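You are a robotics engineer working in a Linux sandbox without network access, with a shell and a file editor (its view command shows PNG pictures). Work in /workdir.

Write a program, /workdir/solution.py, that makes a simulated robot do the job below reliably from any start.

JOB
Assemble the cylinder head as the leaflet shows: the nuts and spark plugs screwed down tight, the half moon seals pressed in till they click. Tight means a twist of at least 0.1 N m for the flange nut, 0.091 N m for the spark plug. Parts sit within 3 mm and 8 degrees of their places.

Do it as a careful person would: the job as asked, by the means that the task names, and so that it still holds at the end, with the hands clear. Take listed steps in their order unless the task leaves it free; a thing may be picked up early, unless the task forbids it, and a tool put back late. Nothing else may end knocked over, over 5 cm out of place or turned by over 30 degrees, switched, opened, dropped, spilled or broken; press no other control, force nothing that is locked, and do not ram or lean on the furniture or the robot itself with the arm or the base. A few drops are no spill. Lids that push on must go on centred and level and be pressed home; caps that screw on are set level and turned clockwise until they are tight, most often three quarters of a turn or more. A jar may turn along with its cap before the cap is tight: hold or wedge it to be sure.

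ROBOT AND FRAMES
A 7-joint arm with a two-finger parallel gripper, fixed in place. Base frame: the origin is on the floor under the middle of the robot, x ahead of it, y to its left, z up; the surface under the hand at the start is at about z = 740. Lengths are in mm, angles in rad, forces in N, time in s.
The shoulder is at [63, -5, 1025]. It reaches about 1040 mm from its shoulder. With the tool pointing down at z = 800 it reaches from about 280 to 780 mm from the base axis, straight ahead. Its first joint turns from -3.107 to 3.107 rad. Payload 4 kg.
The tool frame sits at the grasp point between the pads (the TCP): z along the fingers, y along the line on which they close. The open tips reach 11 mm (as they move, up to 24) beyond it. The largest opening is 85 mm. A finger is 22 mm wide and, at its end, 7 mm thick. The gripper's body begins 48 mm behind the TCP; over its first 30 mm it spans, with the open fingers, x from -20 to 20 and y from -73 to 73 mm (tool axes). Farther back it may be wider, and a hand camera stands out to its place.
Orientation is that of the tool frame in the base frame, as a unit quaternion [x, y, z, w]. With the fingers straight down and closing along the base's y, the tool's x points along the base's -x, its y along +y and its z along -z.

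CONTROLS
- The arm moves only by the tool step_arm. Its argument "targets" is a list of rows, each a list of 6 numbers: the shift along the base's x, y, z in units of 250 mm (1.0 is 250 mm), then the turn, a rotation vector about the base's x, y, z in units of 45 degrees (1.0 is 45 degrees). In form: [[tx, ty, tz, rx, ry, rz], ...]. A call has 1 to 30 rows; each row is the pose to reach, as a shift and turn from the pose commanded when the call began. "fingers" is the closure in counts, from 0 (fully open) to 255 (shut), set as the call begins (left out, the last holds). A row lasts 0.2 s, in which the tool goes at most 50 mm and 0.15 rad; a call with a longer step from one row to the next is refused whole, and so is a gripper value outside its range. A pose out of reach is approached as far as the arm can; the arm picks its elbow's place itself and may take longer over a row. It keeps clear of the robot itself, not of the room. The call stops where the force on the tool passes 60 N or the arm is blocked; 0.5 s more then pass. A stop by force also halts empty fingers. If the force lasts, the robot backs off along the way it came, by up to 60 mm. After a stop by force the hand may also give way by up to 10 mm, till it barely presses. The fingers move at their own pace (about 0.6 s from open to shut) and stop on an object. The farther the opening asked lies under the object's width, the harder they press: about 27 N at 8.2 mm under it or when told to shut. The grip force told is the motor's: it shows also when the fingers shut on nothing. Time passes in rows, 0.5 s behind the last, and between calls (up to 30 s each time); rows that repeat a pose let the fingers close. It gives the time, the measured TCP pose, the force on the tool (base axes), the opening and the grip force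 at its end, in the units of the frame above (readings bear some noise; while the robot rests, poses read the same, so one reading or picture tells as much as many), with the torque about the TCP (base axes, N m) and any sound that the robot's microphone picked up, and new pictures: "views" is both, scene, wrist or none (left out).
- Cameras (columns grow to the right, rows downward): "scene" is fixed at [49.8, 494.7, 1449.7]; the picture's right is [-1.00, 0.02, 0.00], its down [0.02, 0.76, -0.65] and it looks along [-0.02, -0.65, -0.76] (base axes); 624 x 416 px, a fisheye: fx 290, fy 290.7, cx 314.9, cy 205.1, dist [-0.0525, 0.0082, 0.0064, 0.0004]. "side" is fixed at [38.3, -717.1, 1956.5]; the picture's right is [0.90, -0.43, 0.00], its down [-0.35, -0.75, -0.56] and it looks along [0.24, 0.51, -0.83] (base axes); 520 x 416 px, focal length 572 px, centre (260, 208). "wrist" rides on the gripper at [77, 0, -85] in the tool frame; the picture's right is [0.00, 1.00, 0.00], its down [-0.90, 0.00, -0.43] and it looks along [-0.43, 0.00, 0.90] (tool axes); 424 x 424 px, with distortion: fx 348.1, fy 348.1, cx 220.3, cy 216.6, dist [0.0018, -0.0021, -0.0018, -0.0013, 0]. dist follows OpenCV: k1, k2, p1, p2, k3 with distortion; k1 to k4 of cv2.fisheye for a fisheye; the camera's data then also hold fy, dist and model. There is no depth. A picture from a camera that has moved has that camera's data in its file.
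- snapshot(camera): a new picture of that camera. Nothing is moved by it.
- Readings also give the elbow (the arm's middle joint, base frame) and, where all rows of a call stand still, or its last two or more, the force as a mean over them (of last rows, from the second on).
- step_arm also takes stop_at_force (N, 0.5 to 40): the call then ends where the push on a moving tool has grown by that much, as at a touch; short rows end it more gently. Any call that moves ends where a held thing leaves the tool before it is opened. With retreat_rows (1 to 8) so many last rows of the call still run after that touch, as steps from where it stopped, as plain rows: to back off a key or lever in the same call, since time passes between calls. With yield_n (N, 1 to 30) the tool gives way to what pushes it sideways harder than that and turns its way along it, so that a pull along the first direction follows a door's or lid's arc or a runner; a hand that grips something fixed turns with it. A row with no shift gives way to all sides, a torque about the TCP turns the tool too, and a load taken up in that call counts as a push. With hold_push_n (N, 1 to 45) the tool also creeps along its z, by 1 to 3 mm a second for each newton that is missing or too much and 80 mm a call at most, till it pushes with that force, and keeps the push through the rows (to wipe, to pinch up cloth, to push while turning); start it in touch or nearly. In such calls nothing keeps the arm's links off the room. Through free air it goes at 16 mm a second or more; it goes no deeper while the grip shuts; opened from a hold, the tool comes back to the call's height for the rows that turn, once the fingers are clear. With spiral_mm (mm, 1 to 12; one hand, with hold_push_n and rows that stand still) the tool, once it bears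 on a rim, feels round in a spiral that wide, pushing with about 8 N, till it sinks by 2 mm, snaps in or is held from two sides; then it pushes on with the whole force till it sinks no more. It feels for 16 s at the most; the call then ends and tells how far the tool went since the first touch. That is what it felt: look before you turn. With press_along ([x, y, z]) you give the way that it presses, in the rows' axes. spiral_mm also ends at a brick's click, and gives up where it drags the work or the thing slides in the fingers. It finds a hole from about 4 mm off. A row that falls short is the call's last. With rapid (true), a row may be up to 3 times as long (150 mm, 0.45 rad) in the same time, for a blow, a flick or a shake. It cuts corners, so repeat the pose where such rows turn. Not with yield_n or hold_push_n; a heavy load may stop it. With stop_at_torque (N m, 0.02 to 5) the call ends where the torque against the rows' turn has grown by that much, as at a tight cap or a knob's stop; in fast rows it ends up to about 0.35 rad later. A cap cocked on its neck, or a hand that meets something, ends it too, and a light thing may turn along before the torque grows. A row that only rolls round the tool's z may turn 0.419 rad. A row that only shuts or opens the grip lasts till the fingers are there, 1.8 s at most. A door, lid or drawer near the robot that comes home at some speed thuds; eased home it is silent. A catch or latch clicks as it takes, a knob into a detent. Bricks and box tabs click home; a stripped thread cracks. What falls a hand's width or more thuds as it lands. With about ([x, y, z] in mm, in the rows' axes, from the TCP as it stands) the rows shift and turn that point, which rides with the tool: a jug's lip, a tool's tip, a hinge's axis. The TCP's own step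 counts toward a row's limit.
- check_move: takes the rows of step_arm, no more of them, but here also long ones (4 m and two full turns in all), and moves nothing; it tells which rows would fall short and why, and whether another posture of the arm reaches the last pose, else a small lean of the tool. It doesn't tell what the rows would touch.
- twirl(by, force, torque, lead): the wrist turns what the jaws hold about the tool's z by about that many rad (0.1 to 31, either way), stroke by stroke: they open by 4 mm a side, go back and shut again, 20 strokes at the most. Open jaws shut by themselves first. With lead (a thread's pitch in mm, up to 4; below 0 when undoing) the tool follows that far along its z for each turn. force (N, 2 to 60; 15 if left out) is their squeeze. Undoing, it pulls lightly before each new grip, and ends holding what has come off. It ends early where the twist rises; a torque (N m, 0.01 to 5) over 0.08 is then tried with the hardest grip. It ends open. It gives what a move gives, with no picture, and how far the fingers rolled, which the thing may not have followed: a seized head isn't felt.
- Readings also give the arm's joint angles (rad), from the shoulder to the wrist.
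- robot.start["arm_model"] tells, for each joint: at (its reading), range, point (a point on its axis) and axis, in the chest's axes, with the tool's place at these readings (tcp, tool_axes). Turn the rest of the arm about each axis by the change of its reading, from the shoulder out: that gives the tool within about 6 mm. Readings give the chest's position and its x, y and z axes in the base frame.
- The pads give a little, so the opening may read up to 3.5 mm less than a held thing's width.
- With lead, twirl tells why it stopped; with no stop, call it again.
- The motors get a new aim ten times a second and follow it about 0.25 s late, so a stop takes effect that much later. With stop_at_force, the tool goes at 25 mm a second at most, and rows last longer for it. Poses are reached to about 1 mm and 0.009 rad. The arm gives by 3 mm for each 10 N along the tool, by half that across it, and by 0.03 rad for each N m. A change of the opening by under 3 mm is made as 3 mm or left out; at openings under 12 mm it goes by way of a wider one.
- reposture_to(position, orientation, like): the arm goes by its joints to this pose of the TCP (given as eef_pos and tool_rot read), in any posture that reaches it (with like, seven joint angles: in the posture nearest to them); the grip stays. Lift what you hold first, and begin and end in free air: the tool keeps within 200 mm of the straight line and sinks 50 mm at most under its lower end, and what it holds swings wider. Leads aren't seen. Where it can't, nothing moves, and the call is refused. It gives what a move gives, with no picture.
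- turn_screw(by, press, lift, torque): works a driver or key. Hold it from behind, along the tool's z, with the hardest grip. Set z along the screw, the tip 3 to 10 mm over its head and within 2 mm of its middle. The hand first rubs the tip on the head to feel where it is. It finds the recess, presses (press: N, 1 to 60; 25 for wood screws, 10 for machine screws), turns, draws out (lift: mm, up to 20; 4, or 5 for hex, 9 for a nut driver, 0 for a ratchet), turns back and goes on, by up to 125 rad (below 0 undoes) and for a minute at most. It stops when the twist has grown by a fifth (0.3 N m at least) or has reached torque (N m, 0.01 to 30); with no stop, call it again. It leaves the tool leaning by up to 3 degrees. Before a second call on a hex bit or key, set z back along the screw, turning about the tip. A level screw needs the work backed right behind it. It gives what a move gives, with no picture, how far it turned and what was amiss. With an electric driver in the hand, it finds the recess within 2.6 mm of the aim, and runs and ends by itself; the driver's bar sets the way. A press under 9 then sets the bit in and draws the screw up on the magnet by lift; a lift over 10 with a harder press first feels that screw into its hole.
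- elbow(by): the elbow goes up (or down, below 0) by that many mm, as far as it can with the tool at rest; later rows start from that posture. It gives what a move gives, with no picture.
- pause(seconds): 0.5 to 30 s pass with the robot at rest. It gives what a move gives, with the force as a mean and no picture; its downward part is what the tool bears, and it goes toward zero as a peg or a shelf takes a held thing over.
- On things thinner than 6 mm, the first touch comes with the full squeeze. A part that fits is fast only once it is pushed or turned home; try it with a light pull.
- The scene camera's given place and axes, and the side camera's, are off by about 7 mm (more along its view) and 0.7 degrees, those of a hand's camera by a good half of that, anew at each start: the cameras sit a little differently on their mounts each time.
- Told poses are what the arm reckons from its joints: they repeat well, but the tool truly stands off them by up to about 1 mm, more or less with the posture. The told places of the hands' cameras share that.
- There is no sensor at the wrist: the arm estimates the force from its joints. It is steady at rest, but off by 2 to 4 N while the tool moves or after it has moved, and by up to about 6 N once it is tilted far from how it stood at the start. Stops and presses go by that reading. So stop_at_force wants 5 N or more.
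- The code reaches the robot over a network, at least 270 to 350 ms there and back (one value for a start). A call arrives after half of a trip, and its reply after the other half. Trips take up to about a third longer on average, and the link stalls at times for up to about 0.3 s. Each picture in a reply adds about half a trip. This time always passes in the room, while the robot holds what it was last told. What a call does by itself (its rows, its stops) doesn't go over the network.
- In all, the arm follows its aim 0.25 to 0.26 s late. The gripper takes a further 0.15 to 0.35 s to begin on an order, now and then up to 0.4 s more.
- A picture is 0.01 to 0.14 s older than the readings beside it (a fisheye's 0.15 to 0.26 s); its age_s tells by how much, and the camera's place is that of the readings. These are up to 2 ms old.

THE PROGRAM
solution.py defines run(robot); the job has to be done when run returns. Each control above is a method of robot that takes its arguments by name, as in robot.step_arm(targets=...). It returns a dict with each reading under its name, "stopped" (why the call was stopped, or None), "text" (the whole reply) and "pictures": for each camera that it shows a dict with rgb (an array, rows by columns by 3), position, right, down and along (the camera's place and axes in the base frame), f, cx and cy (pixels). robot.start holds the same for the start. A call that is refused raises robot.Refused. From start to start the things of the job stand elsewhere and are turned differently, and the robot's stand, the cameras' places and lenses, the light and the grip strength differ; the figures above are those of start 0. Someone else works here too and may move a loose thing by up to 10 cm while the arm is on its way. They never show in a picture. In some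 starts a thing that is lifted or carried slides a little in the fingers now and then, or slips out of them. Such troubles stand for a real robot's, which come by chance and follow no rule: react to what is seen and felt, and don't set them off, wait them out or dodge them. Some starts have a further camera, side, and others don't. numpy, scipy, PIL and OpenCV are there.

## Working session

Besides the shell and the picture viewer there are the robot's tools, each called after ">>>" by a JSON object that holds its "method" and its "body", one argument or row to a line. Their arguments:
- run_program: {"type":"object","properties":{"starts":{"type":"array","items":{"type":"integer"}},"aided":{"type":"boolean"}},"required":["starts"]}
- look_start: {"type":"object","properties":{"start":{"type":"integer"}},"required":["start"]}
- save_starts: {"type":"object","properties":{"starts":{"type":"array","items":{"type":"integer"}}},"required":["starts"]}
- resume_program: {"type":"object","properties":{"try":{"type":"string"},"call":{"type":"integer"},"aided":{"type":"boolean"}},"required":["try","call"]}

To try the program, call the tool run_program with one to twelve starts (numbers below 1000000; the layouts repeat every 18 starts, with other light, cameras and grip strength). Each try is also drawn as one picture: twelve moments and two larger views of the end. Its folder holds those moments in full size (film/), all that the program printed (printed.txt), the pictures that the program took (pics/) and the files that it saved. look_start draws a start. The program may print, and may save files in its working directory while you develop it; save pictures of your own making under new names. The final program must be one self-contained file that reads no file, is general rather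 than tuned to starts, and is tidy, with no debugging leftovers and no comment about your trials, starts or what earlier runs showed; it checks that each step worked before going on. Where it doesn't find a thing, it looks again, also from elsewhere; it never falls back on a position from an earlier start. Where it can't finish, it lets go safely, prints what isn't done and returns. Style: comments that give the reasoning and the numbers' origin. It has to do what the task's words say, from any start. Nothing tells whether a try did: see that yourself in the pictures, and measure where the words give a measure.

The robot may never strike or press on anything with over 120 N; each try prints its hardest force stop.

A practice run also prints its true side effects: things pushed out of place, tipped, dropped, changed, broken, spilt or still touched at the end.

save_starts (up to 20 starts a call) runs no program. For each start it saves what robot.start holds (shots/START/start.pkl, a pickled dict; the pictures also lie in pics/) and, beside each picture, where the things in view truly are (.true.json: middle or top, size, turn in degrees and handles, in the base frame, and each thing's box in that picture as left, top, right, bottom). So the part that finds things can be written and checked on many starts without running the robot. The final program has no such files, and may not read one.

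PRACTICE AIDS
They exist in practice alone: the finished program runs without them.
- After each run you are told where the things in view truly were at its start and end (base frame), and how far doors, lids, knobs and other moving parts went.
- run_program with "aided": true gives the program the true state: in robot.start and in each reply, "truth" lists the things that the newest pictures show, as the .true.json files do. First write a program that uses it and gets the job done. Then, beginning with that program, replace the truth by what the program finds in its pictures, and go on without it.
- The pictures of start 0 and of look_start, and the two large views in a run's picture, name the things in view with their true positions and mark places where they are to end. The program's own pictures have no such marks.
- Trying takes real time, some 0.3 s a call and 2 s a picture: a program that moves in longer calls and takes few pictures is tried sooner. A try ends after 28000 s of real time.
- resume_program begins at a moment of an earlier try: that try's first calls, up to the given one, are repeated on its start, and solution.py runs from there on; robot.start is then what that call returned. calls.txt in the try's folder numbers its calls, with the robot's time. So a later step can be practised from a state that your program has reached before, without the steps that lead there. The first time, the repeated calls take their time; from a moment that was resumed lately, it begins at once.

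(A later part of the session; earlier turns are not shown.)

```bash
cd /workdir && cat src/e_scene.py
```

```text
# ---------------------------------------------------------------- the bench

class Thing:
    """A shape at a pose; merit (0 to 1) tells how well the pictures bore it out."""

    def __init__(self, shape, T, merit=1.0):
        self.shape, self.T, self.merit = shape, T, merit
        self.checked = False        # whether it has been looked at from close by

    @property
    def at(self):
        return self.T[:3, 3]

    @property
    def solid(self):
        return self.shape.body, self.T


def solids(things):
    return [thing.solid for thing in things]


def overlap(thing, others):
    """How deep a thing reaches into any of the others."""
    depth = 0
    for other in others:
        if norm(other.at - thing.at) < other.shape.body.radius + thing.shape.body.radius:
            for a, b in ((thing, other), (other, thing)):
                P = b.shape.body.points
                P = apply(b.T, np.vstack([P, P / 2]) if b.shape in FILL else P)     # a small part's inside too
                if other.shape is HEAD:
                    P = P[SOCKETS.gap(apply(inv(other.T), P)) > 0]
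                depth = max(depth, -a.shape.body.gap(apply(inv(a.T), P)).min(initial=0))
    return depth


def grid(centre, radius, step, heights):
    """Spots within a radius round the centre, at each height."""
    t = np.arange(-(radius // step), radius // step + 1) * step
    return np.array([(centre[0] + x, centre[1] + y, z) for x in t for y in t for z in heights
                     if np.hypot(x, y) <= radius])


def best_views(views, p, count, blockers=()):
    """The nearest views that show the point."""
    seeing = [view for view in views if view.shows(np.array([p]), blockers, 8)[0]]
    return sorted(seeing, key=lambda view: norm(view.T[:3, 3] - p))[:count]


class Plan:
    """The survey's pictures as one map of the bench from above, in cells of 4 mm."""

    CELL, CORNER, SIZE = 4.0, np.array([-500.0, -1100.0]), (400, 550)

    def __init__(self, views):
        self.views = views
        self.cells = np.moveaxis(np.indices(self.SIZE), 0, -1) * self.CELL + self.CORNER
        wood = cv2.morphologyEx((self.layer("wood", TABLE) > 0.7).astype(np.uint8), cv2.MORPH_OPEN, np.ones((3, 3)))
        _, labels, stats, _ = cv2.connectedComponentsWithStats(wood)
        big = 1 + np.flatnonzero(stats[1:, cv2.CC_STAT_AREA] >= 0.2 * stats[1:, cv2.CC_STAT_AREA].max(initial=0))
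        if not len(big):
            raise Trouble("the bench is not in sight")
        self.edges = ConvexHull(self.cells[np.isin(labels, big)]).equations      # a bench top is convex

    def bare(self):
        """The share of bare wood in the 100 mm round each cell."""
        return cv2.blur(np.nan_to_num(self.layer("wood", TABLE)), (25, 25))

    def layer(self, colour, z, views=None, ground=None):
        """The share of the views in which each cell, taken at height z, has the colour (nan where none shows it).
        ground gives the pixels of a view that count; else all do that the fingers leave free."""
        total, count = np.zeros(self.SIZE), np.zeros(self.SIZE)
        for view in views or self.views:
            uv = view.project(np.dstack([self.cells, np.full(self.SIZE, z)])).astype(np.float32)
            free = ground(view) if ground else grow(view.silhouette([(view.fingers, view.tool)]), 8) == 0
            free = cv2.remap(free.astype(np.uint8), uv, None, cv2.INTER_NEAREST)
            total += free * cv2.remap(view.colours[colour], uv, None, cv2.INTER_LINEAR)
            count += free
        return total / np.where(count, count, np.nan)

    def inside(self, P):
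        """How far each point lies within the bench's edge."""
        return -functools.reduce(np.maximum, (P[..., 0] * a + P[..., 1] * b + c for a, b, c in self.edges))

    @functools.lru_cache(maxsize=4)
    def inside_picture(self, view):
        """The same for the ground at each pixel of a picture."""
        pixels = np.moveaxis(np.indices(view.rgb.shape[:2])[::-1, ::4, ::4], 0, -1) + 1.5
        return cv2.resize(self.inside(view.ground(pixels, TABLE)).astype(np.float32), tuple(view.size))

    def rectangles(self, length, width, z, count, views=None, ground=None):
        """The poses of the grey patches on the bench, taken at height z, that are most like such a rectangle."""
        grey = np.nan_to_num(self.layer("grey", z, views, ground) - 0.5) * (self.inside(self.cells) > 0)
        yaws = np.arange(36) * np.pi / 36
        n = int((np.hypot(length, width) / 2 + 30) / self.CELL)
        x, y = (np.indices((2 * n + 1,) * 2) - n) * self.CELL
        scores = np.zeros((len(yaws), *self.SIZE), np.float32)
        for score, yaw in zip(scores, yaws):
            out = np.maximum(abs(x * np.cos(yaw) + y * np.sin(yaw)) - length / 2,
                             abs(y * np.cos(yaw) - x * np.sin(yaw)) - width / 2)
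            core, halo = out < 0, (out > 5) & (out < 30)
            kernel = core / core.sum() - 0.5 * halo / halo.sum()
            score[:] = cv2.filter2D(grey, -1, kernel, borderType=cv2.BORDER_CONSTANT)
        best = scores.max(0)
        for _ in range(count):
            cell = np.unravel_index(best.argmax(), self.SIZE)
            yield pose((*self.cells[cell], TABLE), rot(Z * yaws[scores[:, cell[0], cell[1]].argmax()]))
            best[norm(self.cells - self.cells[cell], axis=2) < 70] = -1


def locate(shape, views, guesses, radius, swing, slack, spread=STANDING, blockers=()):
    """The best fit of a big thing near any of the guessed poses, within a radius and a swing either way."""
    fits = []
    for T in guesses:
        near = [view for view in views if view.shows(apply(T, shape.sharp[::5, :3]), blockers).mean() > 0.15]
        if near:
            step = 2 * slack / shape.body.radius
            turns = [rot(Z * yaw) @ T[:3, :3] for yaw in np.arange(-(swing // step), swing // step + 1) * step]
            spots = grid(T[:3, 3], radius, 1.5 * slack, [apply(T, shape.body.points)[:, 2].min()])
            _, T = max(search(shape, near, turns, spots, slack, blockers), key=lambda found: found[0])
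            fits.append(Fit(shape, T, near, spread, (8, 6, 4, 3, 2, 2), blockers))
    return max(fits, key=lambda fit: fit.match * min(fit.seen, 100), default=None)


HALF_TURN = turn(Z * np.pi)


def find_head(plan):
    """The head's pose, or None. From above it is a grey patch whose middle lies 23.5 mm off the camshaft."""
    guesses = [T @ side @ pose(Y * 23.5) for T in plan.rectangles(316, 150, TABLE + 70, 3)
               for side in (np.eye(4), HALF_TURN)]
    fit = locate(HEAD, plan.views, guesses, 30, 0.15, 4)
    return fit.T if fit and fit.match > 0.45 else None


def calibrate(head, views):
    """Solves for the head's pose and the camera's mount together, and returns the fit. The head has parallel
    edges 6 to 8 mm apart, to which a fit can lock on wrongly, so it is begun from nine different mounts."""
    mount, tries = views[0].mount, []
    for offset in grid((0, 0), 6, 4, [0]):
        mount.T, T = mount.told @ pose(offset), head
        for reach in [(10, 6, 4, 2)] * 3 + [(3, 2, 2)]:
            fit = Fit(HEAD, levelled(T, TABLE), views, STANDING, reach, calibrate=True)
            T = fit.T
        tries.append((fit, mount.T))
    fit, mount.T = max(tries, key=lambda found: found[0].match)
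    return fit


SMALL = {"grey": (TAPPET, CAP, PLUG, SEAL), "brass": (NUT,)}    # the parts that a blob of each colour may be
FILL = {TAPPET: 0.5, CAP: 0.5, PLUG: 0.3, SEAL: 0.8, NUT: 0.6}  # metal mirrors the wood, except where it faces up
BOARDS = (PLUG_BOARD, CAM_BOARD)
# A part's merit is the share of its edges that were found, times how well its colour matched.
CLEAR = 0.45                    # a part in plain view reaches this
SURE = 0.28                     # the least at which a part counts as seen
CREDIBLE = 0.2                  # the least that is worth a close look before the whole bench is searched


def in_the_way(blockers, views, centre, radius):
    """Those blockers that hide anything near the centre in one of the views."""
    P = centre + box(*[(-radius, 0, radius)] * 2, (0, radius))
    return [(body, T) for body, T in blockers
            if any(body.hides(apply(inv(T), P), apply(inv(T), view.T[:3, 3])).any() for view in views)]


class Scene:
    """What is known to be on the bench."""

    def __init__(self, plan, head):
        self.plan, self.head = plan, head
        self.furniture, self.loose = [], []
        self.fitted = []            # (shape, pose in the head's frame)
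        self.losses = []            # places where parts have gone astray
        self.refuted = []           # places where a close look found nothing to take

    def assembly(self):
        return [self.head] + [Thing(shape, self.head.T @ T) for shape, T in self.fitted]

    def things(self, but=()):
        return [thing for thing in self.assembly() + self.furniture + self.loose if thing not in but]

    def find_leaflet(self):
        """Adds the leaflet, which stands facing the head. True if it is seen."""
        guesses = [T if (T[:3, 3] - self.head.at) @ T[:3, 1] > 0 else T @ HALF_TURN
                   for T in self.plan.rectangles(420, 190, TABLE + 3, 3, ground=self.open_ground)]
        fits = [locate(LEAFLET, self.plan.views, [T @ pose(Y * -95)], 70, 0.2, 4, blockers=solids(self.things()))
                for T in guesses]
        found = [Thing(LEAFLET, fit.T, fit.match * min(1, fit.seen / 40)) for fit in fits if fit]
        found = [thing for thing in found if thing.merit > CLEAR and overlap(thing, [self.head]) < 10]
        self.furniture += sorted(found, key=lambda thing: thing.merit)[-1:]
        return bool(found)

    def take_stock(self, views):
        """Finds the parts and their boards."""
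        self.find_camshaft(self.plan.views)
        self.scan(views)
        self.find_boards(views)

    def find_camshaft(self, views):
        """Adds the camshaft, a long grey patch. It is sought level at the height of its saddles, then at any slant,
        and on top of the head if that is where it was lost."""
        def ground(view):       # the floor beyond the bench is grey too
            return self.open_ground(view) & (self.plan.inside_picture(view) > 9)

        guesses = [shifted(T, Z * 41) for T in self.plan.rectangles(240, 22, TABLE + 43, 3, views, ground)]
        fit = locate(CAMSHAFT, views, guesses, 20, 0.1, 2, LEVEL, solids(self.things()))
        found = [Thing(CAMSHAFT, fit.T, fit.match * min(1, fit.seen / 180))] if fit else []
        if not fit or found[0].merit < CLEAR:
            spots = [T[:3, 3] for T in guesses]
            spots += [np.array([*p[:2], TABLE + RIM + 10]) for p in self.losses[-1:] if self.head_gap(p) < 30]
            found += [self.puzzle_out(CAMSHAFT, best_views(views, p, 3), p) for p in spots if best_views(views, p, 1)]
        best = max(found, key=lambda thing: thing.merit, default=None)
        if best and best.merit > CLEAR and self.enter(best):
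            self.find_boards(views)
            return best
        return None

    def find_boards(self, views):
        """Adds the boards that are not known yet, by the parts in their holders, which lie along a board's x.
        The camshaft is at its board's origin, 41 mm up; the plugs stand 70 mm apart, 110 mm from theirs."""
        shafts = [thing for thing in self.loose if thing.shape is CAMSHAFT and abs(thing.at[2] - TABLE - 41) < 6]
        plugs = [thing for thing in self.loose if thing.shape is PLUG and thing.T[2, 2] > 0.9]
        clues = [(CAM_BOARD, shaft.at, shaft.T[:3, 0], 0) for shaft in shafts]
        clues += [(PLUG_BOARD, (a.at + b.at) / 2, a.at - b.at, 110) for a, b in itertools.combinations(plugs, 2)
                  if abs(norm(a.at - b.at) - 70) < 10]
        for shape, at, along, offset in clues:
            if all(thing.shape is not shape for thing in self.furniture):
                T = pose((*at[:2], TABLE), rot(Z * np.arctan2(along[1], along[0])))
                guesses = [T @ side @ pose(Y * offset) for side in (np.eye(4), HALF_TURN)]
                fit = locate(shape, views, guesses, 6, 0.04, 1.5, blockers=solids(self.things()))
                if fit and fit.seen > 40:
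                    self.furniture.append(Thing(shape, fit.T, fit.match))

    def supports(self, at, radius):
        """The heights on which a part within a radius of this point may lie: the bench, or a board (9 mm)."""
        depths = []
        for board in self.furniture:
            if board.shape in BOARDS:
                slab, p = board.shape.body.pieces[0][:, :2], apply(inv(board.T), at)[:2]
                depths.append(min(*(p - slab.min(0)), *(slab.max(0) - p)))
        depth = max(depths, default=-np.inf)
        return [TABLE] * int(depth < radius) + [TABLE + 9] * int(depth > -radius or len(depths) < 2)

    def open_ground(self, view, but=()):
        """The pixels that neither the fingers nor a known thing cover."""
        known = [thing for thing in self.things(but) if thing.shape not in BOARDS]
        return (grow(view.silhouette(solids(known)), 4) | grow(view.silhouette([(view.fingers, view.tool)]), 6)) == 0

    def blobs(self, view):
        """The patches in a picture that could be a part and that no known thing explains: (size, colour, pixel)."""
        free, inside = self.open_ground(view), self.plan.inside_picture(view)
        square = np.ones((3, 3), np.uint8)
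        # The floor is grey too, so grey only counts well within the bench's edge.
        masks = {colour: cv2.morphologyEx(cv2.morphologyEx(
            ((view.colours[colour] > 0.5) & free & (inside > margin)).astype(np.uint8),
            cv2.MORPH_CLOSE, square), cv2.MORPH_OPEN, square) for colour, margin in (("grey", 9), ("brass", -15))}
        # What joins on to something long or red, or runs out of the picture, is not one of the parts.
        red = view.colours["red"] & free
        _, groups, spans, _ = cv2.connectedComponentsWithStats(grow(masks["grey"] | masks["brass"] | red, 2))
        for colour, mask in masks.items():
            _, labels, stats, centres = cv2.connectedComponentsWithStats(mask)
            for i in range(1, len(stats)):
                at = view.ground(centres[i], TABLE + 15)
                scale, area, group = view.scale(at), stats[i, cv2.CC_STAT_AREA], groups[labels == i][0]
                corner, span = spans[group, :2], spans[group, 2:4]
                if (area > 30 * scale ** 2 and span.max() < 170 * scale and red[groups == group].sum() < 25 * scale ** 2
                        and corner.min() > 0 and (corner + span < view.size).all() and norm(at - self.head.at) < 750):
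                    yield area, colour, centres[i]

    def judge(self, shape, T, views, spread, blockers, ground, reach=(4, 3, 2, 2)):
        """A part fitted from the pose T. Its merit is the share of its edges that were found, cut down where its
        silhouette lacks its colour, where that colour goes on beyond it (over each view's open ground), and where
< truncated lines 274-278 >
...k = view.silhouette([(shape.body, fit.T)])
            halo = (grow(mask, 5 * view.scale(fit.T[:3, 3])) > grow(mask, 1)) & (self.plan.inside_picture(view) > 5)
            if shape.colour == "grey":      # grey in front of grey tells nothing
                mask = mask * free
            colour = view.colours[shape.colour]
            area, inside, around = area + mask.sum(), inside + (colour * mask).sum(), around + colour[halo & free].sum()
        thing = Thing(shape, fit.T @ turn(X * np.pi) if shape is TAPPET and fit.T[2, 2] < 0 else fit.T)
        edges = fit.match * min(1, fit.seen / (180 if shape is CAMSHAFT else 30))       # a few edge points prove little
        colour = min(1, inside / area / FILL.get(shape, 0.5)) * inside / (inside + around)
        thing.merit = edges * colour * np.clip(1.75 - overlap(thing, self.assembly()) / 4, 0, 1)
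        return thing

    def identify(self, shape, views, source, uv):
        """The best fit of a part of that shape to the blob at uv in the source view."""
        at = source.ground(uv, TABLE + 15)
        everything = solids(self.things())
        views = [source] + best_views([view for view in views if view is not source], at, 2, everything[:1])
        blockers = in_the_way(everything, views, at, shape.body.radius)
        slack = 0.3 + shape.body.radius / 20
        found = []
        for tilt, period in shape.rests:
            heights = shape.body.points @ tilt[2]
            # The blob is mostly the part's top. It lies on the bench or on a board.
            spots = np.vstack([grid(source.ground(uv, z + 0.75 * np.ptp(heights)), 0.5 * shape.body.radius,
                                    1.5 * slack, [z]) for z in self.supports(at, shape.body.radius)])
            turns = [rot(Z * yaw) @ tilt for yaw in np.arange(0, period - 0.01, 2.4 * slack / shape.body.radius)]
            found += sorted(search(shape, views, turns, spots, slack, blockers), key=lambda f: -f[0])[:2]
        found = sorted(found, key=lambda f: -f[0])[:6]
        ground = [self.open_ground(view) for view in views]
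        return max((self.judge(shape, T, views, LYING, blockers, ground) for _, T in found),
                   key=lambda thing: thing.merit)

    def scan(self, views):
        """Adds the parts that these pictures show and that are not known yet."""
        new, tried = [], []
        for _, colour, uv, view in sorted(((*blob, view) for view in views for blob in self.blobs(view)),
                                          key=lambda blob: -blob[0]):
            at = view.ground(uv, TABLE + 15)
            explained = grow(view.silhouette(solids(new)), 3)[int(uv[1]), int(uv[0])]
            if explained or sum(norm(at - p) < 12 for p in tried) > 1:
                continue
            tried.append(at)
            best = max((self.identify(shape, views, view, uv) for shape in SMALL[colour]), key=lambda t: t.merit)
            if best.merit > SURE and self.enter(best):
                new.append(best)
        return new

    def enter(self, part):
        """Puts a part on the map, unless a better one takes up its room. True if it did."""
        rivals = [thing for thing in self.loose if overlap(part, [thing]) > 3]
        if any(thing.checked or thing.merit > part.merit for thing in rivals):
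            return False
        self.loose = [thing for thing in self.loose if thing not in rivals] + [part]
        return True

    def puzzle_out(self, shape, views, at):
        """The best fit of a part that lies any way up near a point: on the head, or leaning on something."""
        r = shape.body.radius
        blockers = in_the_way(solids(self.things()), views, at, r)
        slack = 1 + r / 30
        axis, spins = shape.spindle
        count = int(4 * np.pi * (r / (2.4 * slack)) ** 2)
        heights = (2 * np.arange(count) + 1) / count - 1
        # Steps of the golden angle spread the directions evenly over the sphere.
        directions = [rot(Z * 2.4 * k) @ (np.sqrt(1 - h * h), 0, h) for k, h in enumerate(heights)]
        # Where the spindle lies across the part, its two ends look alike.
        turns = [align(axis, d) @ rot(axis * 2 * np.pi * k / spins) for d in directions if axis is Z or 0 <= d[2] < 0.8
                 for k in range(spins)]
        step = max(1.5 * slack, 3)      # a long part's middle is far up if it stands on end
        spots = grid(at, 8 + min(r / 2, 30), 1.5 * slack, at[2] + np.arange(-3 * step, np.clip(r - 5, 20, 30), step))
        found = sorted(search(shape, views, turns, spots, slack, blockers, False), key=lambda f: -f[0])[:25]
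        ground = [self.open_ground(view) for view in views]
        return max((self.judge(shape, T, views, TUMBLED, blockers, ground, (8, 5, 3, 2, 2)) for _, T in found),
                   key=lambda thing: thing.merit)

    def review(self, views, part):
        """Brings the bench up to date from close pictures of a part. Returns what lies in its place, if anything.
        The neighbours in full view are taken off the map meanwhile, so that a false one can't mask a true one."""
        def blockers(thing):
            return in_the_way(solids(self.things([thing])), views, thing.at, thing.shape.body.radius)

        for board in self.furniture:
            if board.shape in BOARDS:
                spread = [1.5, 1.5, 0.1, 1e-4, 1e-4, 0.01]
                board.T = Fit(board.shape, board.T, views, spread, blockers=blockers(board)).T
        near = [thing for thing in self.loose if thing.shape in FILL and thing is not part and all(
            view.shows(apply(thing.T, thing.shape.body.points), blockers(thing)).mean() > 0.7 for view in views)]
        self.loose = [thing for thing in self.loose if thing not in near + [part]]
        found = self.recognise_camshaft(views, part) if part.shape is CAMSHAFT else self.recognise(views, part)
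        if found:
            found.checked = True
            self.loose = [thing for thing in self.loose if overlap(found, [thing]) < 3] + [found]
        else:
            self.refuted.append(part.at)
        for thing in sorted(near, key=lambda thing: -thing.merit):
            seen = self.refit(views, thing)
            if 0.08 < seen.merit < CLEAR:
                seen = self.recognise(views, thing, False) or thing
            if seen.merit > SURE and self.enter(seen):
                seen.checked = thing.checked and seen.shape is thing.shape
        self.scan(views)
        return found

    def refit(self, views, part):
        """A part, fitted anew from where it was thought to be."""
        blockers = in_the_way(solids(self.things()), views, part.at, part.shape.body.radius)
        ground = [self.open_ground(view) for view in views]
        return self.judge(part.shape, part.T, views, LYING, blockers, ground, (8, 5, 3, 2, 2))

    def recognise_camshaft(self, views, part):
        """The camshaft where it was thought to be, or None. Its lobes tell how far it has rolled."""
        blockers = in_the_way(solids(self.things()), views, part.at, CAMSHAFT.body.radius)
        fit = locate(CAMSHAFT, views, [part.T], 10, 0.1, 2, [30, 30, 30, 0.05, 0.05, 0.5], blockers)
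        T = fit.T if fit and fit.match > 0.45 else self.puzzle_out(CAMSHAFT, views, part.at).T
        fit = max((Fit(CAMSHAFT, T @ turn(X * roll), views, TUMBLED, (6, 4, 2, 2), blockers)
                   for roll in rad(range(0, 360, 30))), key=lambda fit: fit.match)
        return Thing(CAMSHAFT, fit.T, fit.match) if fit.match > 0.4 else None

    def recognise(self, views, part, thorough=True):
        """The small part that close pictures show where this one was thought to be, or None. Far from where the
        parts belong, and against the head's many edges, only a clear one counts."""
        blockers = in_the_way(solids(self.things()), views, part.at, part.shape.body.radius)
        ground = [self.open_ground(view) for view in views]
        options = [self.refit(views, part)]
        if not self.on_head(part):
            top = views[0].project(part.at + Z * (part.at[2] - part.shape.body.lowest(part.T)) / 2)
            alike = SMALL.get(part.shape.colour, SMALL["grey"])
            options += [self.identify(shape, views, views[0], top) for shape in alike]
        unclear = 0.08 < max(thing.merit for thing in options) < CLEAR and not self.stray(part)
        if thorough and (unclear or self.head_gap(part.at) < 20):       # it may lean on something
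            options.append(self.puzzle_out(part.shape, views, part.at))
        best = max(options, key=lambda thing: thing.merit)
        # Within the fit's own doubt about its tilt, a part that is nearly upright stands level. A seal may rock.
        if angle(best.T[:3, 2], Z) < rad(3 if best.shape is SEAL else 7):
            level = self.judge(best.shape, levelled(best.T, best.at[2]), views, LEVEL, blockers, ground)
            best = level if level.merit > 0.87 * best.merit else best
        # The pictures tell a height to about 2 mm only; the top that the part lies on tells it better.
        gap = min((z - best.shape.body.lowest(best.T) for z in self.supports(best.at, 5)), key=abs)
        if abs(gap) < 3:
            best.T = shifted(best.T, Z * gap)
        return best if best.merit > (CLEAR if self.stray(best) or self.on_head(best) else SURE) else None

    def examine(self, views, shape, seat):
        """The pose (in the head's frame) of the part that is on or over a seat, or None if there is none. An empty
        seat has much the same outline as its part, so the edges that the part should hide count against it."""
        assembly, screwed = self.assembly(), shape in (NUT, PLUG)
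        spread = [1, 1, 4, 0.03, 0.03, 0.2 if screwed else 0.02]
        guesses = [self.head.T @ shifted(seat, Z * rise) @ turn(Z * yaw)
                   for rise in (0, 3, 6, 9) for yaw in (rad([0, 15, 30, 45]) if screwed else [0])]
        fits = [Fit(shape, T, views, spread, (4, 3, 2, 2), solids(assembly)) for T in guesses]
        fit = max(fits, key=lambda fit: fit.match - 0.01 * abs(fit.T[2, 3] - TABLE - seat[2, 3]))
        T, showing = inv(self.head.T) @ fit.T, [0]
        for view, thing in itertools.product(views, assembly):
            others = solids(other for other in assembly if other is not thing)
            p, uv, normals = view.outline(thing.shape, thing.T, others)
            eye = inv(self.head.T @ seat) @ view.T
            covered = shape.body.hides(apply(eye, p), eye[:3, 3], 1.0)
            if covered.any():
                offsets, contrast = view.edge_near(uv[covered], normals[covered], 2)
                showing += list(contrast * np.exp(-(offsets / 1.2) ** 2))
        in_line = norm(T[:2, 3] - seat[:2, 3]) < 3 and angle(T[:3, 2], Z) < rad(8)      # the task's limits
        if in_line and fit.match - 0.5 * np.mean(showing) > SURE and T[2, 3] > seat[2, 3] - 4:
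            return shifted(T, Z * max(0, seat[2, 3] - T[2, 3]))
        return None

    def head_gap(self, p):
        """How far a point lies beside the head, seen from above."""
        return HEAD.body.gap(apply(inv(self.head.T), [(*p[:2], TABLE + 10)]))[0]

    def on_head(self, thing):
        return self.head_gap(thing.at) < 0

    def stray(self, thing):
        """By how much a thing is more than 150 mm from the head, the boards and where parts were lost."""
        homes = [self.head] + [thing for thing in self.furniture if thing.shape in BOARDS]
        gaps = [home.shape.body.gap(apply(inv(home.T), [thing.at]))[0] for home in homes]
        return max(0, min(gaps + [norm((thing.at - p)[:2]) - 50 for p in self.losses]) - 150)

    def credit(self, thing, shape):
        """How credible it is that a thing is a part of this shape. A stray thing is more likely a bit of something
        else, and from afar the grey parts can be taken for each other. What lies on the head is in the way, so it
        goes first."""
        doubt = self.stray(thing) / 200 + 0.25 * sum(norm(thing.at - p) < 15 for p in self.refuted)
        if norm((thing.at - SHOULDER)[:2]) > 950:       # out of any reach
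            return -np.inf
        if thing.shape is shape:
            return thing.merit - doubt + 0.5 * self.on_head(thing)
        alike = shape in SMALL["grey"] and thing.shape in SMALL["grey"] and not thing.checked and not doubt
        return CREDIBLE + 0.01 / (1 + thing.merit) if alike else -np.inf

    def likeliest(self, shape):
        best = max(self.loose, key=lambda thing: self.credit(thing, shape), default=None)
        return best if best and self.credit(best, shape) > -np.inf else None

    def seek(self, shape, views):
        """Adds all that is new in these pictures; True if there is a credible new part of that shape."""
        new = [self.find_camshaft(views)] if shape is CAMSHAFT else []
        new += self.scan(views)
        return any(thing and thing.shape is shape and self.credit(thing, shape) > CREDIBLE for thing in new)

    def changes(self, shape, head_then, then, now):
        """Compares two like sets of pictures of the head. Returns up to three places where they agree that there
        are new edges which no known thing explains, each as a part to be looked at more closely."""
        layers = []
        for z in np.arange(8, 140, 6):      # the places where a part's middle could be: 4 to 16 mm over something
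            P = np.array(list(itertools.product(range(-210, 211, 5), range(-155, 111, 5), [z])), float)
            height = np.minimum(HEAD.body.gap(P), z)
            layers.append(apply(self.head.T, P[(height > 4) & (height < 16)]))
        P = np.vstack(layers)
        P = P[self.plan.inside(P) > 0]
        total, count = np.zeros(len(P)), np.zeros(len(P))
        known = solids(self.assembly()[1:] + self.loose)
        for old, new in zip(then, now):
            pixels = np.moveaxis(np.indices(new.rgb.shape[:2])[::-1], 0, -1)
            uv = old.project(apply(head_then @ inv(self.head.T), new.ground(pixels, TABLE + 60))).astype(np.float32)
            before = np.dstack([cv2.remap(grow(edges, 2), uv, None, cv2.INTER_NEAREST, borderValue=255)
                                for edges in np.moveaxis(old.edge_maps, 2, 0).copy()])
            fresh = (new.edge_maps.astype(np.float32) - before).max(2).clip(0) / 255
            fresh *= grow(new.silhouette(known + [(new.fingers, new.tool)]), 4) == 0
            fresh = cv2.GaussianBlur(fresh, (0, 0), min(shape.body.radius / 2, 10) * new.scale(self.head.at + Z * 60))
            seen = np.concatenate([new.shows(part, solids(self.assembly())) for part in np.array_split(P, 10)])
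            u, v = new.project(P[seen]).round().astype(int).T
            total[seen] += np.sqrt(fresh[v, u])
            count += seen
        score, marks = total / (count + 0.7), []
        while len(marks) < 3 and score.max() > CREDIBLE:
            marks.append(Thing(shape, pose(P[score.argmax()]), score.max()))
            score[norm(P - marks[-1].at, axis=1) < 22] = 0
        return marks
```

```bash
cd /workdir && cat src/g_job.py
```

```text
# ---------------------------------------------------------------- the job

# The leaflet's steps: each part and its seat in the head's frame.
STEPS = ([(TAPPET, pose((*p, FLOOR))) for p in BORES] + [(CAMSHAFT, pose(Z * RIM))]
         + [(CAP, pose((*p, RIM + 9))) for p in TOWERS] + [(NUT, pose((*p, RIM + 23.5))) for p in STUDS]
         + [(SEAL, pose((*p, RIM - 8.7))) for p in NOTCHES] + [(PLUG, pose((*p, BOSS_TOP + 21.5))) for p in BOSSES])
TIGHT = {NUT: 0.1, PLUG: 0.091}     # N m, from the task
LEAD = 1.25                         # the pitch of both threads
TRIES = 12                          # for each part
HIGH = TABLE + 320                  # the hand clears all that stands on the bench; the leaflet is 266 mm tall


def squeeze(grip):
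    """The opening to ask for: 8.2 mm under a part's width gives the full force."""
    return max(0, grip.width - 12)


class Job:
    def __init__(self, robot):
        self.robot, self.arm = robot, Arm(robot)
        self.mount = Mount(self.arm.T, robot.start["pictures"]["wrist"])
        self.mishaps = Trouble, robot.Refused, ValueError       # the last from a picture with nothing in it to fit
        self.scene = self.planner = None
        self.before = None                  # the head's pose and its portraits, to tell later what is new on it
        self.held = self.grip = None        # the part in the jaws (in the tool frame) and how it was gripped
        self.as_seen = None                 # where the camera last saw that part, in the tool frame
        self.lost = None                    # a part that has gone astray, where it last was
        self.fallen = set()                 # the kinds of part of which one has fallen over the head
        self.failed = []                    # tool poses in which a grip went wrong
        self.searches = 0                   # how many of the wide searches have been made for the present part

    # ------------------------------------------------------------ moving and looking

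    def drive(self, path, **options):
        """Follows a path. Only a move that is meant to end at a touch may stop early."""
        done = self.arm.follow(path, **options)
        self.check_hold()
        if not done and "stop_at_force" not in options:
            raise Trouble(f"the arm stopped: {self.arm.stopped or 'out of reach'}")

    def check_hold(self):
        """Empty jaws go on shutting to the width they were asked for."""
        if self.held and (self.arm.width < squeeze(self.grip) + 1.5 or "left the tool" in self.arm.stopped):
            self.lost, self.held = Thing(self.held.shape, self.arm.T @ self.held.T), None
            raise Trouble(f"the {self.lost.shape.name} slipped out of the jaws")

    def slide(self, T, step=25.0, **options):
        self.drive(line_path(self.arm.T, T, step), **options)

    def feel(self, start, end, force, step=4.0):
        """Goes slowly along the line from start to end, till something pushes back with the force."""
        self.drive(line_path(start, end, step), stop_at_force=force)

    def go(self, T, opening=None, **options):
        """Goes to T by a free way, setting the jaws on the way."""
        if opening is not None:
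            options["fingers"] = counts(opening)
        self.unwind()
        self.drive(self.planner.route(self.arm, T, max(self.arm.width, opening or 0), self.held), **options)

    def unwind(self, anyway=False):
        """The arm places its elbow itself, and with the upper arm upright the first and third joints can wind up
        against each other. Well before one meets its end, the arm takes its usual posture again, high up."""
        bearing = to_polar(self.arm.T)[0]
        if anyway or max(abs(self.arm.joints[2]), abs(self.arm.joints[0] - bearing)) > 1.45:
            self.arm.rise(HIGH + 50)
            T = from_polar([np.clip(bearing, -1, 1), 500, HIGH + 50, 0, 0, 0])
            if self.arm.T[2, 3] > HIGH - 20:
                self.arm.note(self.robot.reposture_to(position=T[:3, 3].tolist(), like=posture(T).tolist(),
                                                      orientation=Rotation.from_matrix(T[:3, :3]).as_quat().tolist()))
            self.check_hold()

    def jaws(self, width, **options):
        self.arm.stand(1, fingers=counts(width), **options)

    def picture(self):
        """The picture that came with the last move."""
        return View(self.arm.reply["pictures"]["wrist"], self.arm.T, self.arm.width, self.mount)

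    def look(self, target, distance, but=(), turn_by=0.0):
        """Two pictures of a point from different sides."""
        opening = None if self.held else STROKE
        poses = self.planner.vantages(target, distance, opening or self.arm.width, self.held, but, turn_by)
        views = []
        for T in sorted(poses, key=lambda T: norm(rotvec(inv(self.arm.T) @ T))):
            self.go(T, opening, views="wrist")
            views.append(self.picture())
        return views

    def look_from_above(self, T, over=HIGH):
        """A picture from T, or from as near to it as the arm gets, by a way so high that no map is needed."""
        options = {} if self.held else {"fingers": 0}
        self.unwind()
        path = [P for leg in self.arm.legs(T, over, 44) for P in leg]
        if not self.arm.follow(path, rest=1, views="wrist", **options):
            self.check_hold()
            self.arm.follow([self.arm.T], views="wrist")
        self.check_hold()
        return self.picture()

    def sweep(self, azimuths, radius, distance, pitch):
        """Pictures of a ring of the bench round the robot, beginning at the nearer end."""
        if radius < 450:        # further round, the folded arm would meet the cameras' mast
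            azimuths = azimuths - max(0, azimuths.max() - np.pi / 2) - min(0, azimuths.min() + np.pi / 2)
        azimuths = sorted(azimuths, reverse=bool(azimuth(self.arm.T[:3, 3]) > azimuths.mean()))
        targets = [np.array([*SHOULDER[:2], TABLE]) + radius * rot(Z * a)[:, 0] for a in azimuths]
        return [self.look_from_above(looking(self.mount, p, distance, azimuth(p) + np.pi, pitch)) for p in targets]

    def portray(self, head):
        """Four pictures of the head from different places and sides."""
        bearing = azimuth(head[:3, 3])
        left = np.sign(head[:3, 0] @ rot(Z * bearing)[:, 1])
        poses = [looking(self.mount, apply(head, (x * left, -20, 85)), 290, bearing + rad(180 + yaw), rad(pitch))
                 for x, yaw, pitch in ((60, 100, 0), (70, 0, -18), (-70, 0, 8), (-60, -100, 0))]
        return [self.look_from_above(T, 0) for T in poses]

    def survey(self):
        """Maps the bench from a near ring of pictures and a far ring round the head. The head's portraits also
        tell how the camera truly sits on the hand."""
        self.unwind(anyway=True)
        views = self.sweep(rad([90, 54, 18, -18, -54, -90]), 370, 450, rad(-10))
        self.mount.learn_wood(views)
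        head = find_head(Plan(views))
        if head is None:
            views += self.sweep(rad([-70, -42, -14, 14, 42, 70]), 600, 440, rad(-20))
            head = find_head(Plan(views))
        if head is None:
            raise Trouble("the cylinder head is not in sight")
        views += self.sweep(azimuth(head[:3, 3]) + rad([-56, -28, 0, 28, 56]), 670, 440, rad(-24))
        for _ in range(3):
            portraits = self.portray(head)
            fit = calibrate(head, portraits)
            if fit.match > 0.45:
                break
            self.mount.T = self.mount.told
            head = self.seek_head(head)
        else:
            raise Trouble("the cylinder head could not be measured")
        self.scene = Scene(Plan(views), Thing(HEAD, fit.T))
        if not self.scene.find_leaflet():
            views += self.sweep(azimuth(head[:3, 3]) + rad([-36, -12, 12, 36]), 760, 500, rad(-15))
            self.scene = Scene(Plan(views), Thing(HEAD, fit.T))
            self.scene.find_leaflet()
        self.planner = Planner(self.scene, self.mount)
        self.scene.take_stock(views + portraits)
        self.before = fit.T, portraits

    def seek_head(self, head):
        """Finds the head again after it has been moved, by up to 100 mm."""
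        p = head[:3, 3] + Z * 60
        views = [self.look_from_above(looking(self.mount, p, 420, azimuth(p) + yaw, rad(-10)))
                 for yaw in rad([130, 230])]
        fit = locate(HEAD, views, [levelled(head, TABLE)], 130, 0.8, 4)
        if not fit or fit.match < 0.35:
            raise Trouble("the cylinder head is lost")
        return fit.T

    def fit_head(self, views, hidden):
        """The head in these pictures, which the fitted parts and the hidden solids partly cover. The search
        reaches past the spacing of its parallel edges, in case it has been pushed a little."""
        T, blockers = levelled(self.scene.head.T, TABLE), solids(self.scene.assembly()[1:]) + hidden
        fit = Fit(HEAD, T, views, STANDING, (6, 4, 2, 2), blockers)
        pushed = locate(HEAD, views, [T], 16, 0.06, 2, blockers=blockers)
        return pushed if pushed and pushed.match > fit.match + 0.03 else fit

    def measure_head(self, shape, seat, tried=0):
        """Two pictures of a seat, from other sides each time it is tried. They bring the head's pose up to date."""
        head = self.scene.head
        for attempt in range(tried, tried + 3):
            views = self.look(apply(head.T, seat[:3, 3] + Z * 15), 240, turn_by=rad(10 * attempt))
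            fit = self.fit_head(views, [(shape.body, head.T @ seat)])
            if fit.match > 0.4:
                head.T = fit.T
                return views
            head.T = self.seek_head(head.T)
        raise Trouble("the cylinder head could not be measured")

    # ------------------------------------------------------------ finding a part

    def find(self, shape):
        """A part of this shape, measured from close by. The credible ones on the map come first, then what the
        wide searches turn up, and last the doubtful ones."""
        scene = self.scene
        if self.lost:
            lost, self.lost, self.searches = self.lost, None, 0
            if not self.search_near(lost) and scene.head_gap(lost.at) < 150:
                self.search_head(lost.shape)
        for _ in range(25):
            part = scene.likeliest(shape)
            if self.searches < 2 and (part is None or scene.credit(part, shape) < CREDIBLE):
                self.searches += 1
                if not self.search_bench(shape):
                    self.search_head(shape)
                continue
            if part is None:
                break
            known = list(scene.loose)
            found = self.look_closely(part)
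            if found and found.shape is shape:
                return found
            # Someone may have moved it, unless these pictures have shown where to.
            if not found and (part.checked or part.merit > CLEAR) and not scene.stray(part) and (
                    sum(t.shape is part.shape for t in scene.loose) < sum(t.shape is part.shape for t in known)):
                self.search_near(part)
        raise Stuck(f"no {shape.name} is to be found")

    def search_near(self, lost):
        """Looks round the last place of a part that has been moved or has fallen. True if it turns up."""
        self.scene.losses.append(lost.at)
        return self.scene.seek(lost.shape, self.look(np.array([*lost.at[:2], TABLE + 10]), 340, turn_by=rad(15)))

    def search_head(self, shape):
        """Takes the head's portraits again and looks closely where something new lies on it or beside it."""
        views = self.portray(self.scene.head.T)
        self.scene.seek(shape, views)
        for mark in self.scene.changes(shape, *self.before, views):
            if self.look_closely(mark):
                break

    def look_closely(self, part):
        return self.scene.review(self.look(part.at, 170 + part.shape.body.radius, [part]), part)

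    def search_bench(self, shape):
        """Looks over the whole bench again, each time from other places. True if a part of that shape turns up."""
        side = (-1) ** self.searches
        bearing = azimuth(self.scene.head.at) + rad(6 * side)
        return self.scene.seek(shape, self.sweep(bearing + rad([-64, -32, 0, 32, 64]), 360, 400, rad(8 * side - 12))
                               + self.sweep(bearing + rad([-52, -26, 0, 26, 52]), 620, 400, rad(-10 * side - 25)))

    # ------------------------------------------------------------ getting a part

    def fetch(self, shape, seat):
        """Ends with a part in the jaws, held so that it can go on its seat. A part that is out of easy reach,
        hemmed in or lying wrong is first put down elsewhere, upright, in up to three steps."""
        def usable(grip):
            return not any(norm(grip.T[:3, 3] - T[:3, 3]) < 8 and norm(rotvec(inv(T) @ grip.T)) < 0.3
                           for T in self.failed)

        for _ in range(4):
            part = self.find(shape)
            grip = self.planner.direct(part, seat, usable)
            if grip:
                return self.pick(part, grip)
            grip = self.planner.restaging(part, usable)
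            if grip:
                self.pick(part, grip, square=False)
                self.put_down()
            else:
                self.failed = []
                self.drag(part)
        raise Trouble(f"a {shape.name} won't stand upright")

    def drag(self, part):
        """Slides a hemmed-in part into the open; the finger tips hold better on it than it does on the metal."""
        way = self.planner.dragging(part)
        if not way:
            self.scene.refuted.append(part.at)      # the others first
            raise Trouble(f"a {part.shape.name} lies where the hand can't get at it")
        T, shift = way
        self.go(backed(T, HOVER), 0)
        self.feel(backed(T, HOVER), backed(T, -5), 6)
        self.drive(line_path(self.arm.T, shifted(self.arm.T, shift), 3), hold_push_n=8)
        self.slide(backed(self.arm.T, HOVER), 15)
        part.T = shifted(part.T, shift)

    def reach_for(self, part, grip):
        """Brings the open jaws round a part, after a last look that it is still there."""
        shape, T = part.shape, grip.T
        self.go(backed(T, HOVER), grip.opening, views="wrist")
        view = self.picture()
        blockers = in_the_way(solids(self.scene.things([part])), [view], part.at, shape.body.radius)
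        check = Fit(shape, part.T, [view], [3, 3, 0.3, 0.01, 0.01, 0.1], (6, 4, 2, 2), blockers)
        if check.seen > 25 and (check.match < 0.22 or norm(check.T[:3, 3] - part.at) > 3):
            raise Trouble(f"the {shape.name} is no longer where it was")
        self.feel(backed(T, HOVER), T, 8, 5)
        if norm(self.arm.T[:3, 3] - T[:3, 3]) > 2.5:
            self.failed.append(T)
            raise Trouble(f"the fingers met something on the way to the {shape.name}")

    def pick(self, part, grip, square=True):
        """Takes a part and lifts it. If it has to lie square in the jaws, they must stop at its width: the pads
        give by up to 3.5 mm, and a nut may be caught by its flange or its corners."""
        shape = part.shape
        self.reach_for(part, grip)
        self.jaws(squeeze(grip), views="wrist")
        excess = self.arm.width - grip.width
        if self.arm.width < squeeze(grip) + 1.5 or square and not -4.5 < excess < (4.5 if shape is NUT else 2):
            self.failed.append(grip.T)
            self.jaws(grip.opening)
            raise Trouble(f"the jaws did not shut on the {shape.name} as they should")
        # The jaws centre the part and square it up; across them it stays where the arm met it.
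        short = apply(inv(self.arm.T), grip.T[:3, 3]) * [1, 0, 1]
        self.held, self.grip = Thing(shape, shifted(grip.g, short)), grip
        self.scene.loose = [thing for thing in self.scene.loose if thing is not part]
        self.as_seen = self.in_hand(self.held.T, [0]).T
        self.slide(shifted(self.arm.T, Z * 30), 10)

    def in_hand(self, g, drops):
        """Where the camera sees the held part in the tool frame; it is sought at g and so many mm lower."""
        view = self.picture()
        across = 0.25 if view.tool[2, 2] < -0.99 else 2         # a part slides the way its weight pulls
        fits = [Fit(self.held.shape, shifted(view.tool @ g, -Z * drop), [view], [across, 0.3, 4, 0.01, 0.03, 0.01],
                    (6, 4, 2, 2), axes=view.tool[:3, :3]) for drop in drops]
        best = max(fits, key=lambda fit: fit.match + 0.03 * (fit is fits[0]))
        return Thing(self.held.shape, inv(view.tool) @ best.T, best.match)

    def allow_for_sliding(self):
        """Compares the held part with how it was last seen; that way the model's own errors drop out."""
        seen = self.in_hand(self.as_seen, [0, 3, 6])
        slide = (seen.at - self.as_seen[:3, 3]) * [1, 0, 1]
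        if seen.merit > CLEAR and norm(slide) > 0.9:
            self.held.T, self.as_seen = shifted(self.held.T, slide), seen.T

    def put_down(self):
        """Lays the held part on a free spot."""
        for _ in range(3):
            T = self.planner.putting_down(self.held.shape, self.grip._replace(g=self.held.T))
            if T is None:
                break
            self.go(shifted(T, Z * 25))
            self.feel(shifted(T, Z * 25), shifted(T, -Z * 20), 7)
            part = Thing(self.held.shape, self.arm.T @ self.held.T, 2)
            if self.arm.stopped and self.arm.T[2, 3] < T[2, 3] + 8:
                self.release()
                return self.scene.loose.append(part)
            self.planner.taken.append(part.at)      # something lies there that was not seen, or the bench ends
        raise Trouble(f"there is no room to put the {self.held.shape.name} down")

    def release(self):
        self.held = None
        self.jaws(self.grip.opening)
        self.slide(backed(self.arm.T, HOVER), 15)

    # ------------------------------------------------------------ fitting a part

    def carry_to(self, seat):
        """Brings the held part over its seat, clear of the studs, and checks there that the head has not been
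        moved and whether the part has slid. Returns the tool pose that has the part on its seat."""
        shape, head = self.held.shape, self.scene.head
        for attempt in range(3):
            _, turned = self.planner.placing(shape, seat, self.grip)
            if turned is None:      # a loose thing that seems to bar every way may not be there; the way down is felt
                _, turned = self.planner.placing(shape, seat, self.grip, self.scene.loose)
            if turned is None:
                raise Trouble(f"the hand can't get to the {shape.name}'s place")
            rise = STUD_TOP + 20 - shape.body.lowest(seat)
            self.go(shifted(head.T @ turned @ inv(self.held.T), Z * rise), views="wrist")
            self.allow_for_sliding()
            view = self.picture()
            check = self.fit_head([view], [(shape.body, view.tool @ self.held.T)])
            # One picture places the seat to 2 mm or so.
            moved = norm(apply(check.T, seat[:3, 3]) - apply(head.T, seat[:3, 3]))
            if check.match > 0.35 and moved < 2.5 + 2 * attempt:
                return head.T @ turned @ inv(self.held.T)
            self.measure_head(shape, seat)
        raise Trouble("the cylinder head could not be measured")

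    def set_in(self, seat):
        """Lowers the held part on to its seat, or on to the start of its thread."""
        shape = self.held.shape
        entry = HANDLING[shape].entry
        # Heights over the seat: where the way down ends, and under which the part has gone in. The arm gives
        # by 2 mm under the force of a touch, so the way ends that much below where it is to stop.
        goal, caught = {NUT: (entry - 3, entry + 2.5), PLUG: (2, entry - 3), SEAL: (-3, 8),
                        CAMSHAFT: (-3, 4)}.get(shape, (-2.5, entry - 5))
        for _ in range(3):
            T = self.carry_to(seat)
            slid = max(0, (T @ self.grip.g)[2, 3] - (T @ self.held.T)[2, 3])
            start, end = shifted(T, Z * (entry + 8)), shifted(T, Z * (goal - slid))
            self.slide(start, 5, rest=1, stop_at_force=12)
            self.feel(start, end, 9 if shape is CAMSHAFT else 6, 3)
            # A nut sinks by only 2 mm where it is centred on its stud, too little to tell by its height.
            if shape is NUT or shape in (TAPPET, CAP, PLUG) and self.arm.T[2, 3] > T[2, 3] + caught:
                self.arm.stand(3, hold_push_n=8, spiral_mm=3, press_along=[0, 0, -1])
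                self.check_hold()
            if shape is SEAL and self.arm.T[2, 3] < T[2, 3] + entry - 4:
                self.feel(self.arm.T, end, 15, 2)       # wedged in, it stays when it is let go
            height = self.arm.T[2, 3] - T[2, 3]
            if shape is NUT and goal - slid - 2 < height < caught:      # the stud tells where it sits in the jaws
                self.held.T = shifted(self.held.T, Z * (height - entry))
                return
            if shape is not NUT and height < caught:
                return
            self.slide(shifted(self.arm.T, Z * (entry + 15 - min(height, 0))), 10)
            self.measure_head(shape, seat)
        raise Trouble(f"the {shape.name} won't go into its place")

    def screw_down(self, shape, seat, found):
        """Turns a nut or a plug till the twist rises; True if it did. found is its pose in the head's frame if it
        has been let go. The first try asks for half as much again as the task, for the doubt in the arm's
        reading; a later one for a quarter more, in case the pads slipped on the plug's ceramic."""
        head = self.scene.head
        if self.held:
            g, self.held = self.held.T, None
        else:
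            part = Thing(shape, head.T @ levelled(pose(seat[:3, 3], found[:3, :3]), found[2, 3]))
            _, self.grip = cheapest([(grip.cost, grip) for grip in fitting_grips(part)],
                                    lambda grip: self.planner.effort(grip.T, grip))
            if not self.grip:
                raise Trouble(f"the hand can't get at the {shape.name}")
            self.reach_for(part, self.grip)
            g = self.grip.g
        while True:
            # The hand follows the thread whether the part does or not, so it is let go 3 mm past the seat at most.
            left = (self.arm.T @ g)[2, 3] - (head.T @ seat)[2, 3] + 3
            self.arm.note(self.robot.twirl(by=float(np.clip(2 * np.pi * left / LEAD, 3, 31)), lead=LEAD,
                                           torque=TIGHT[shape] * (1.5 if found is None else 1.25)))
            sunk = left - ((self.arm.T @ g)[2, 3] - (head.T @ seat)[2, 3] + 3)
            if self.arm.stopped or left - sunk < 1 or sunk < 0.5:
                break
            if g[2, 3] > self.grip.g[2, 3] + 1:         # it had slid in the jaws; now that it is on, take it deeper
                self.feel(self.arm.T, backed(self.arm.T, self.grip.g[2, 3] - g[2, 3]), 6, 2)
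                g = self.grip.g
        # The jaws end 8 mm wider than what they held; that tells a nut from a bare stud.
        tight = "torque asked" in self.arm.stopped and self.arm.width > self.grip.width + 4
        if tight:       # a last nip, as far as the pads hold; the arm's reading of the twist may be 0.04 N m off
            self.arm.note(self.robot.twirl(by=0.5, lead=LEAD, torque=2 * TIGHT[shape]))
        self.slide(backed(self.arm.T, HOVER), 15)
        return tight

    def press_home(self, seat):
        """Presses a seal in with the shut fingers; True if it has clicked. A push fit takes up to 30 N, and the
        arm's reading of the force may be 4 N off."""
        if self.held:
            self.release()
        H = self.scene.head.T
        T = min((tool_at(apply(H @ seat, Z * 8.7), side * H[:3, 0], -Z, 0) for side in SIDES), key=strain)
        self.go(backed(T, 20), 0)
        self.feel(backed(T, 20), backed(T, -4), 7, 3)
        self.arm.stand(12, hold_push_n=36)
        self.slide(backed(T, HOVER), 15)
        return "snap" in self.arm.heard or "click" in self.arm.heard

    def fasten(self, shape, seat, found):
        """Does what makes a part that is in its place fast there. True if the hand felt or heard it go home."""
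        if shape is SEAL:
            return self.press_home(seat)
        if shape in TIGHT:
            return self.screw_down(shape, seat, found)
        if not self.held:       # it is stuck above its seat: take it out and set it in anew
            part = Thing(shape, self.scene.head.T @ found)
            grip = self.planner.direct(part, seat, lambda grip: True)
            if not grip:
                raise Trouble(f"the hand can't get at the {shape.name}")
            self.pick(part, grip)
            self.set_in(seat)
        bears = (self.arm.T @ self.held.T)[2, 3] < (self.scene.head.T @ seat)[2, 3] + 2
        self.release()
        return bears

    def install(self, shape, seat):
        """Fits one part and checks it. After a mishap it goes on from wherever the part turns out to be."""
        placed, firm, found, self.searches = False, 0, None, 0      # firm: how often in a row it felt home
        for attempt in range(TRIES):
            try:
                if self.lost and self.scene.head_gap(self.lost.at) < 20:
                    self.fallen.add(self.lost.shape)
                if not placed and not self.held and shape in self.fallen:       # it may have dropped into this seat
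                    found = self.scene.examine(self.measure_head(shape, seat, attempt), shape, seat)
                    placed = found is not None
                if not placed:
                    if not self.held:
                        self.fetch(shape, seat)
                    self.arm.heard = ""
                    self.set_in(seat)
                    placed, firm, found = True, 0, None
                if self.held or found is not None:
                    last, found = found, None
                    firm = firm + 1 if self.fasten(shape, seat, last) else 0
                found = self.scene.examine(self.measure_head(shape, seat, attempt), shape, seat)
                if found is None:
                    placed, self.lost = False, self.lost or Thing(shape, self.scene.head.T @ seat)
                    raise Trouble(f"the {shape.name} has left its place")
                self.lost = None
                # The pictures tell a height to about 3 mm, so the hand has the first say. A part that needs no
                # fastening may also have dropped into its seat as it was let go.
                above = found[2, 3] - seat[2, 3]
                if above < 2 + 1.5 * firm if firm else above < 1 and shape in (TAPPET, CAMSHAFT, CAP):
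                    return self.scene.fitted.append((shape, seat))
                print(f"The {shape.name} is not home yet.")
            except self.mishaps as trouble:
                print(f"Trying again: {trouble}.")
                self.recover()
        raise Stuck(f"the {shape.name} could not be fitted")

    def recover(self):
        """Draws the hand back, and lays down what it holds so that the next try begins afresh."""
        try:
            if self.held:
                self.slide(shifted(self.arm.T, Z * 30), 10)
                self.put_down()
            else:
                self.slide(backed(self.arm.T, 30), 15)
        except self.mishaps as trouble:
            print(f"Trying again: {trouble}.")

    def insist(self, action):
        """Does something that moves no part, up to three times."""
        for _ in range(3):
            try:
                return action()
            except self.mishaps as trouble:
                print(f"Trying again: {trouble}.")
                self.arm.rise(HIGH)
        raise Stuck("the bench can't be made out")

    def assemble(self):
        self.insist(self.survey)
        for shape, seat in STEPS:
            if self.scene.fitted and self.scene.fitted[-1][0] is not shape:
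                self.before = self.scene.head.T, self.insist(lambda: self.portray(self.scene.head.T))
            self.install(shape, seat)

    def withdraw(self):
        """Takes the hand up and clear. A part that is still held is lowered till it bears, and let go."""
        if self.held:
            down = shifted(self.arm.T, Z * (TABLE - self.arm.T[2, 3]))
            self.arm.follow(line_path(self.arm.T, down, 5), stop_at_force=7)
            self.jaws(self.grip.opening)
        self.arm.rise(HIGH)

    def left_to_do(self):
        done = len(self.scene.fitted) if self.scene else 0
        names = collections.Counter(shape.name for shape, _ in STEPS[done:])
        return ", ".join(f"{count} x {name}" for name, count in names.items())
```

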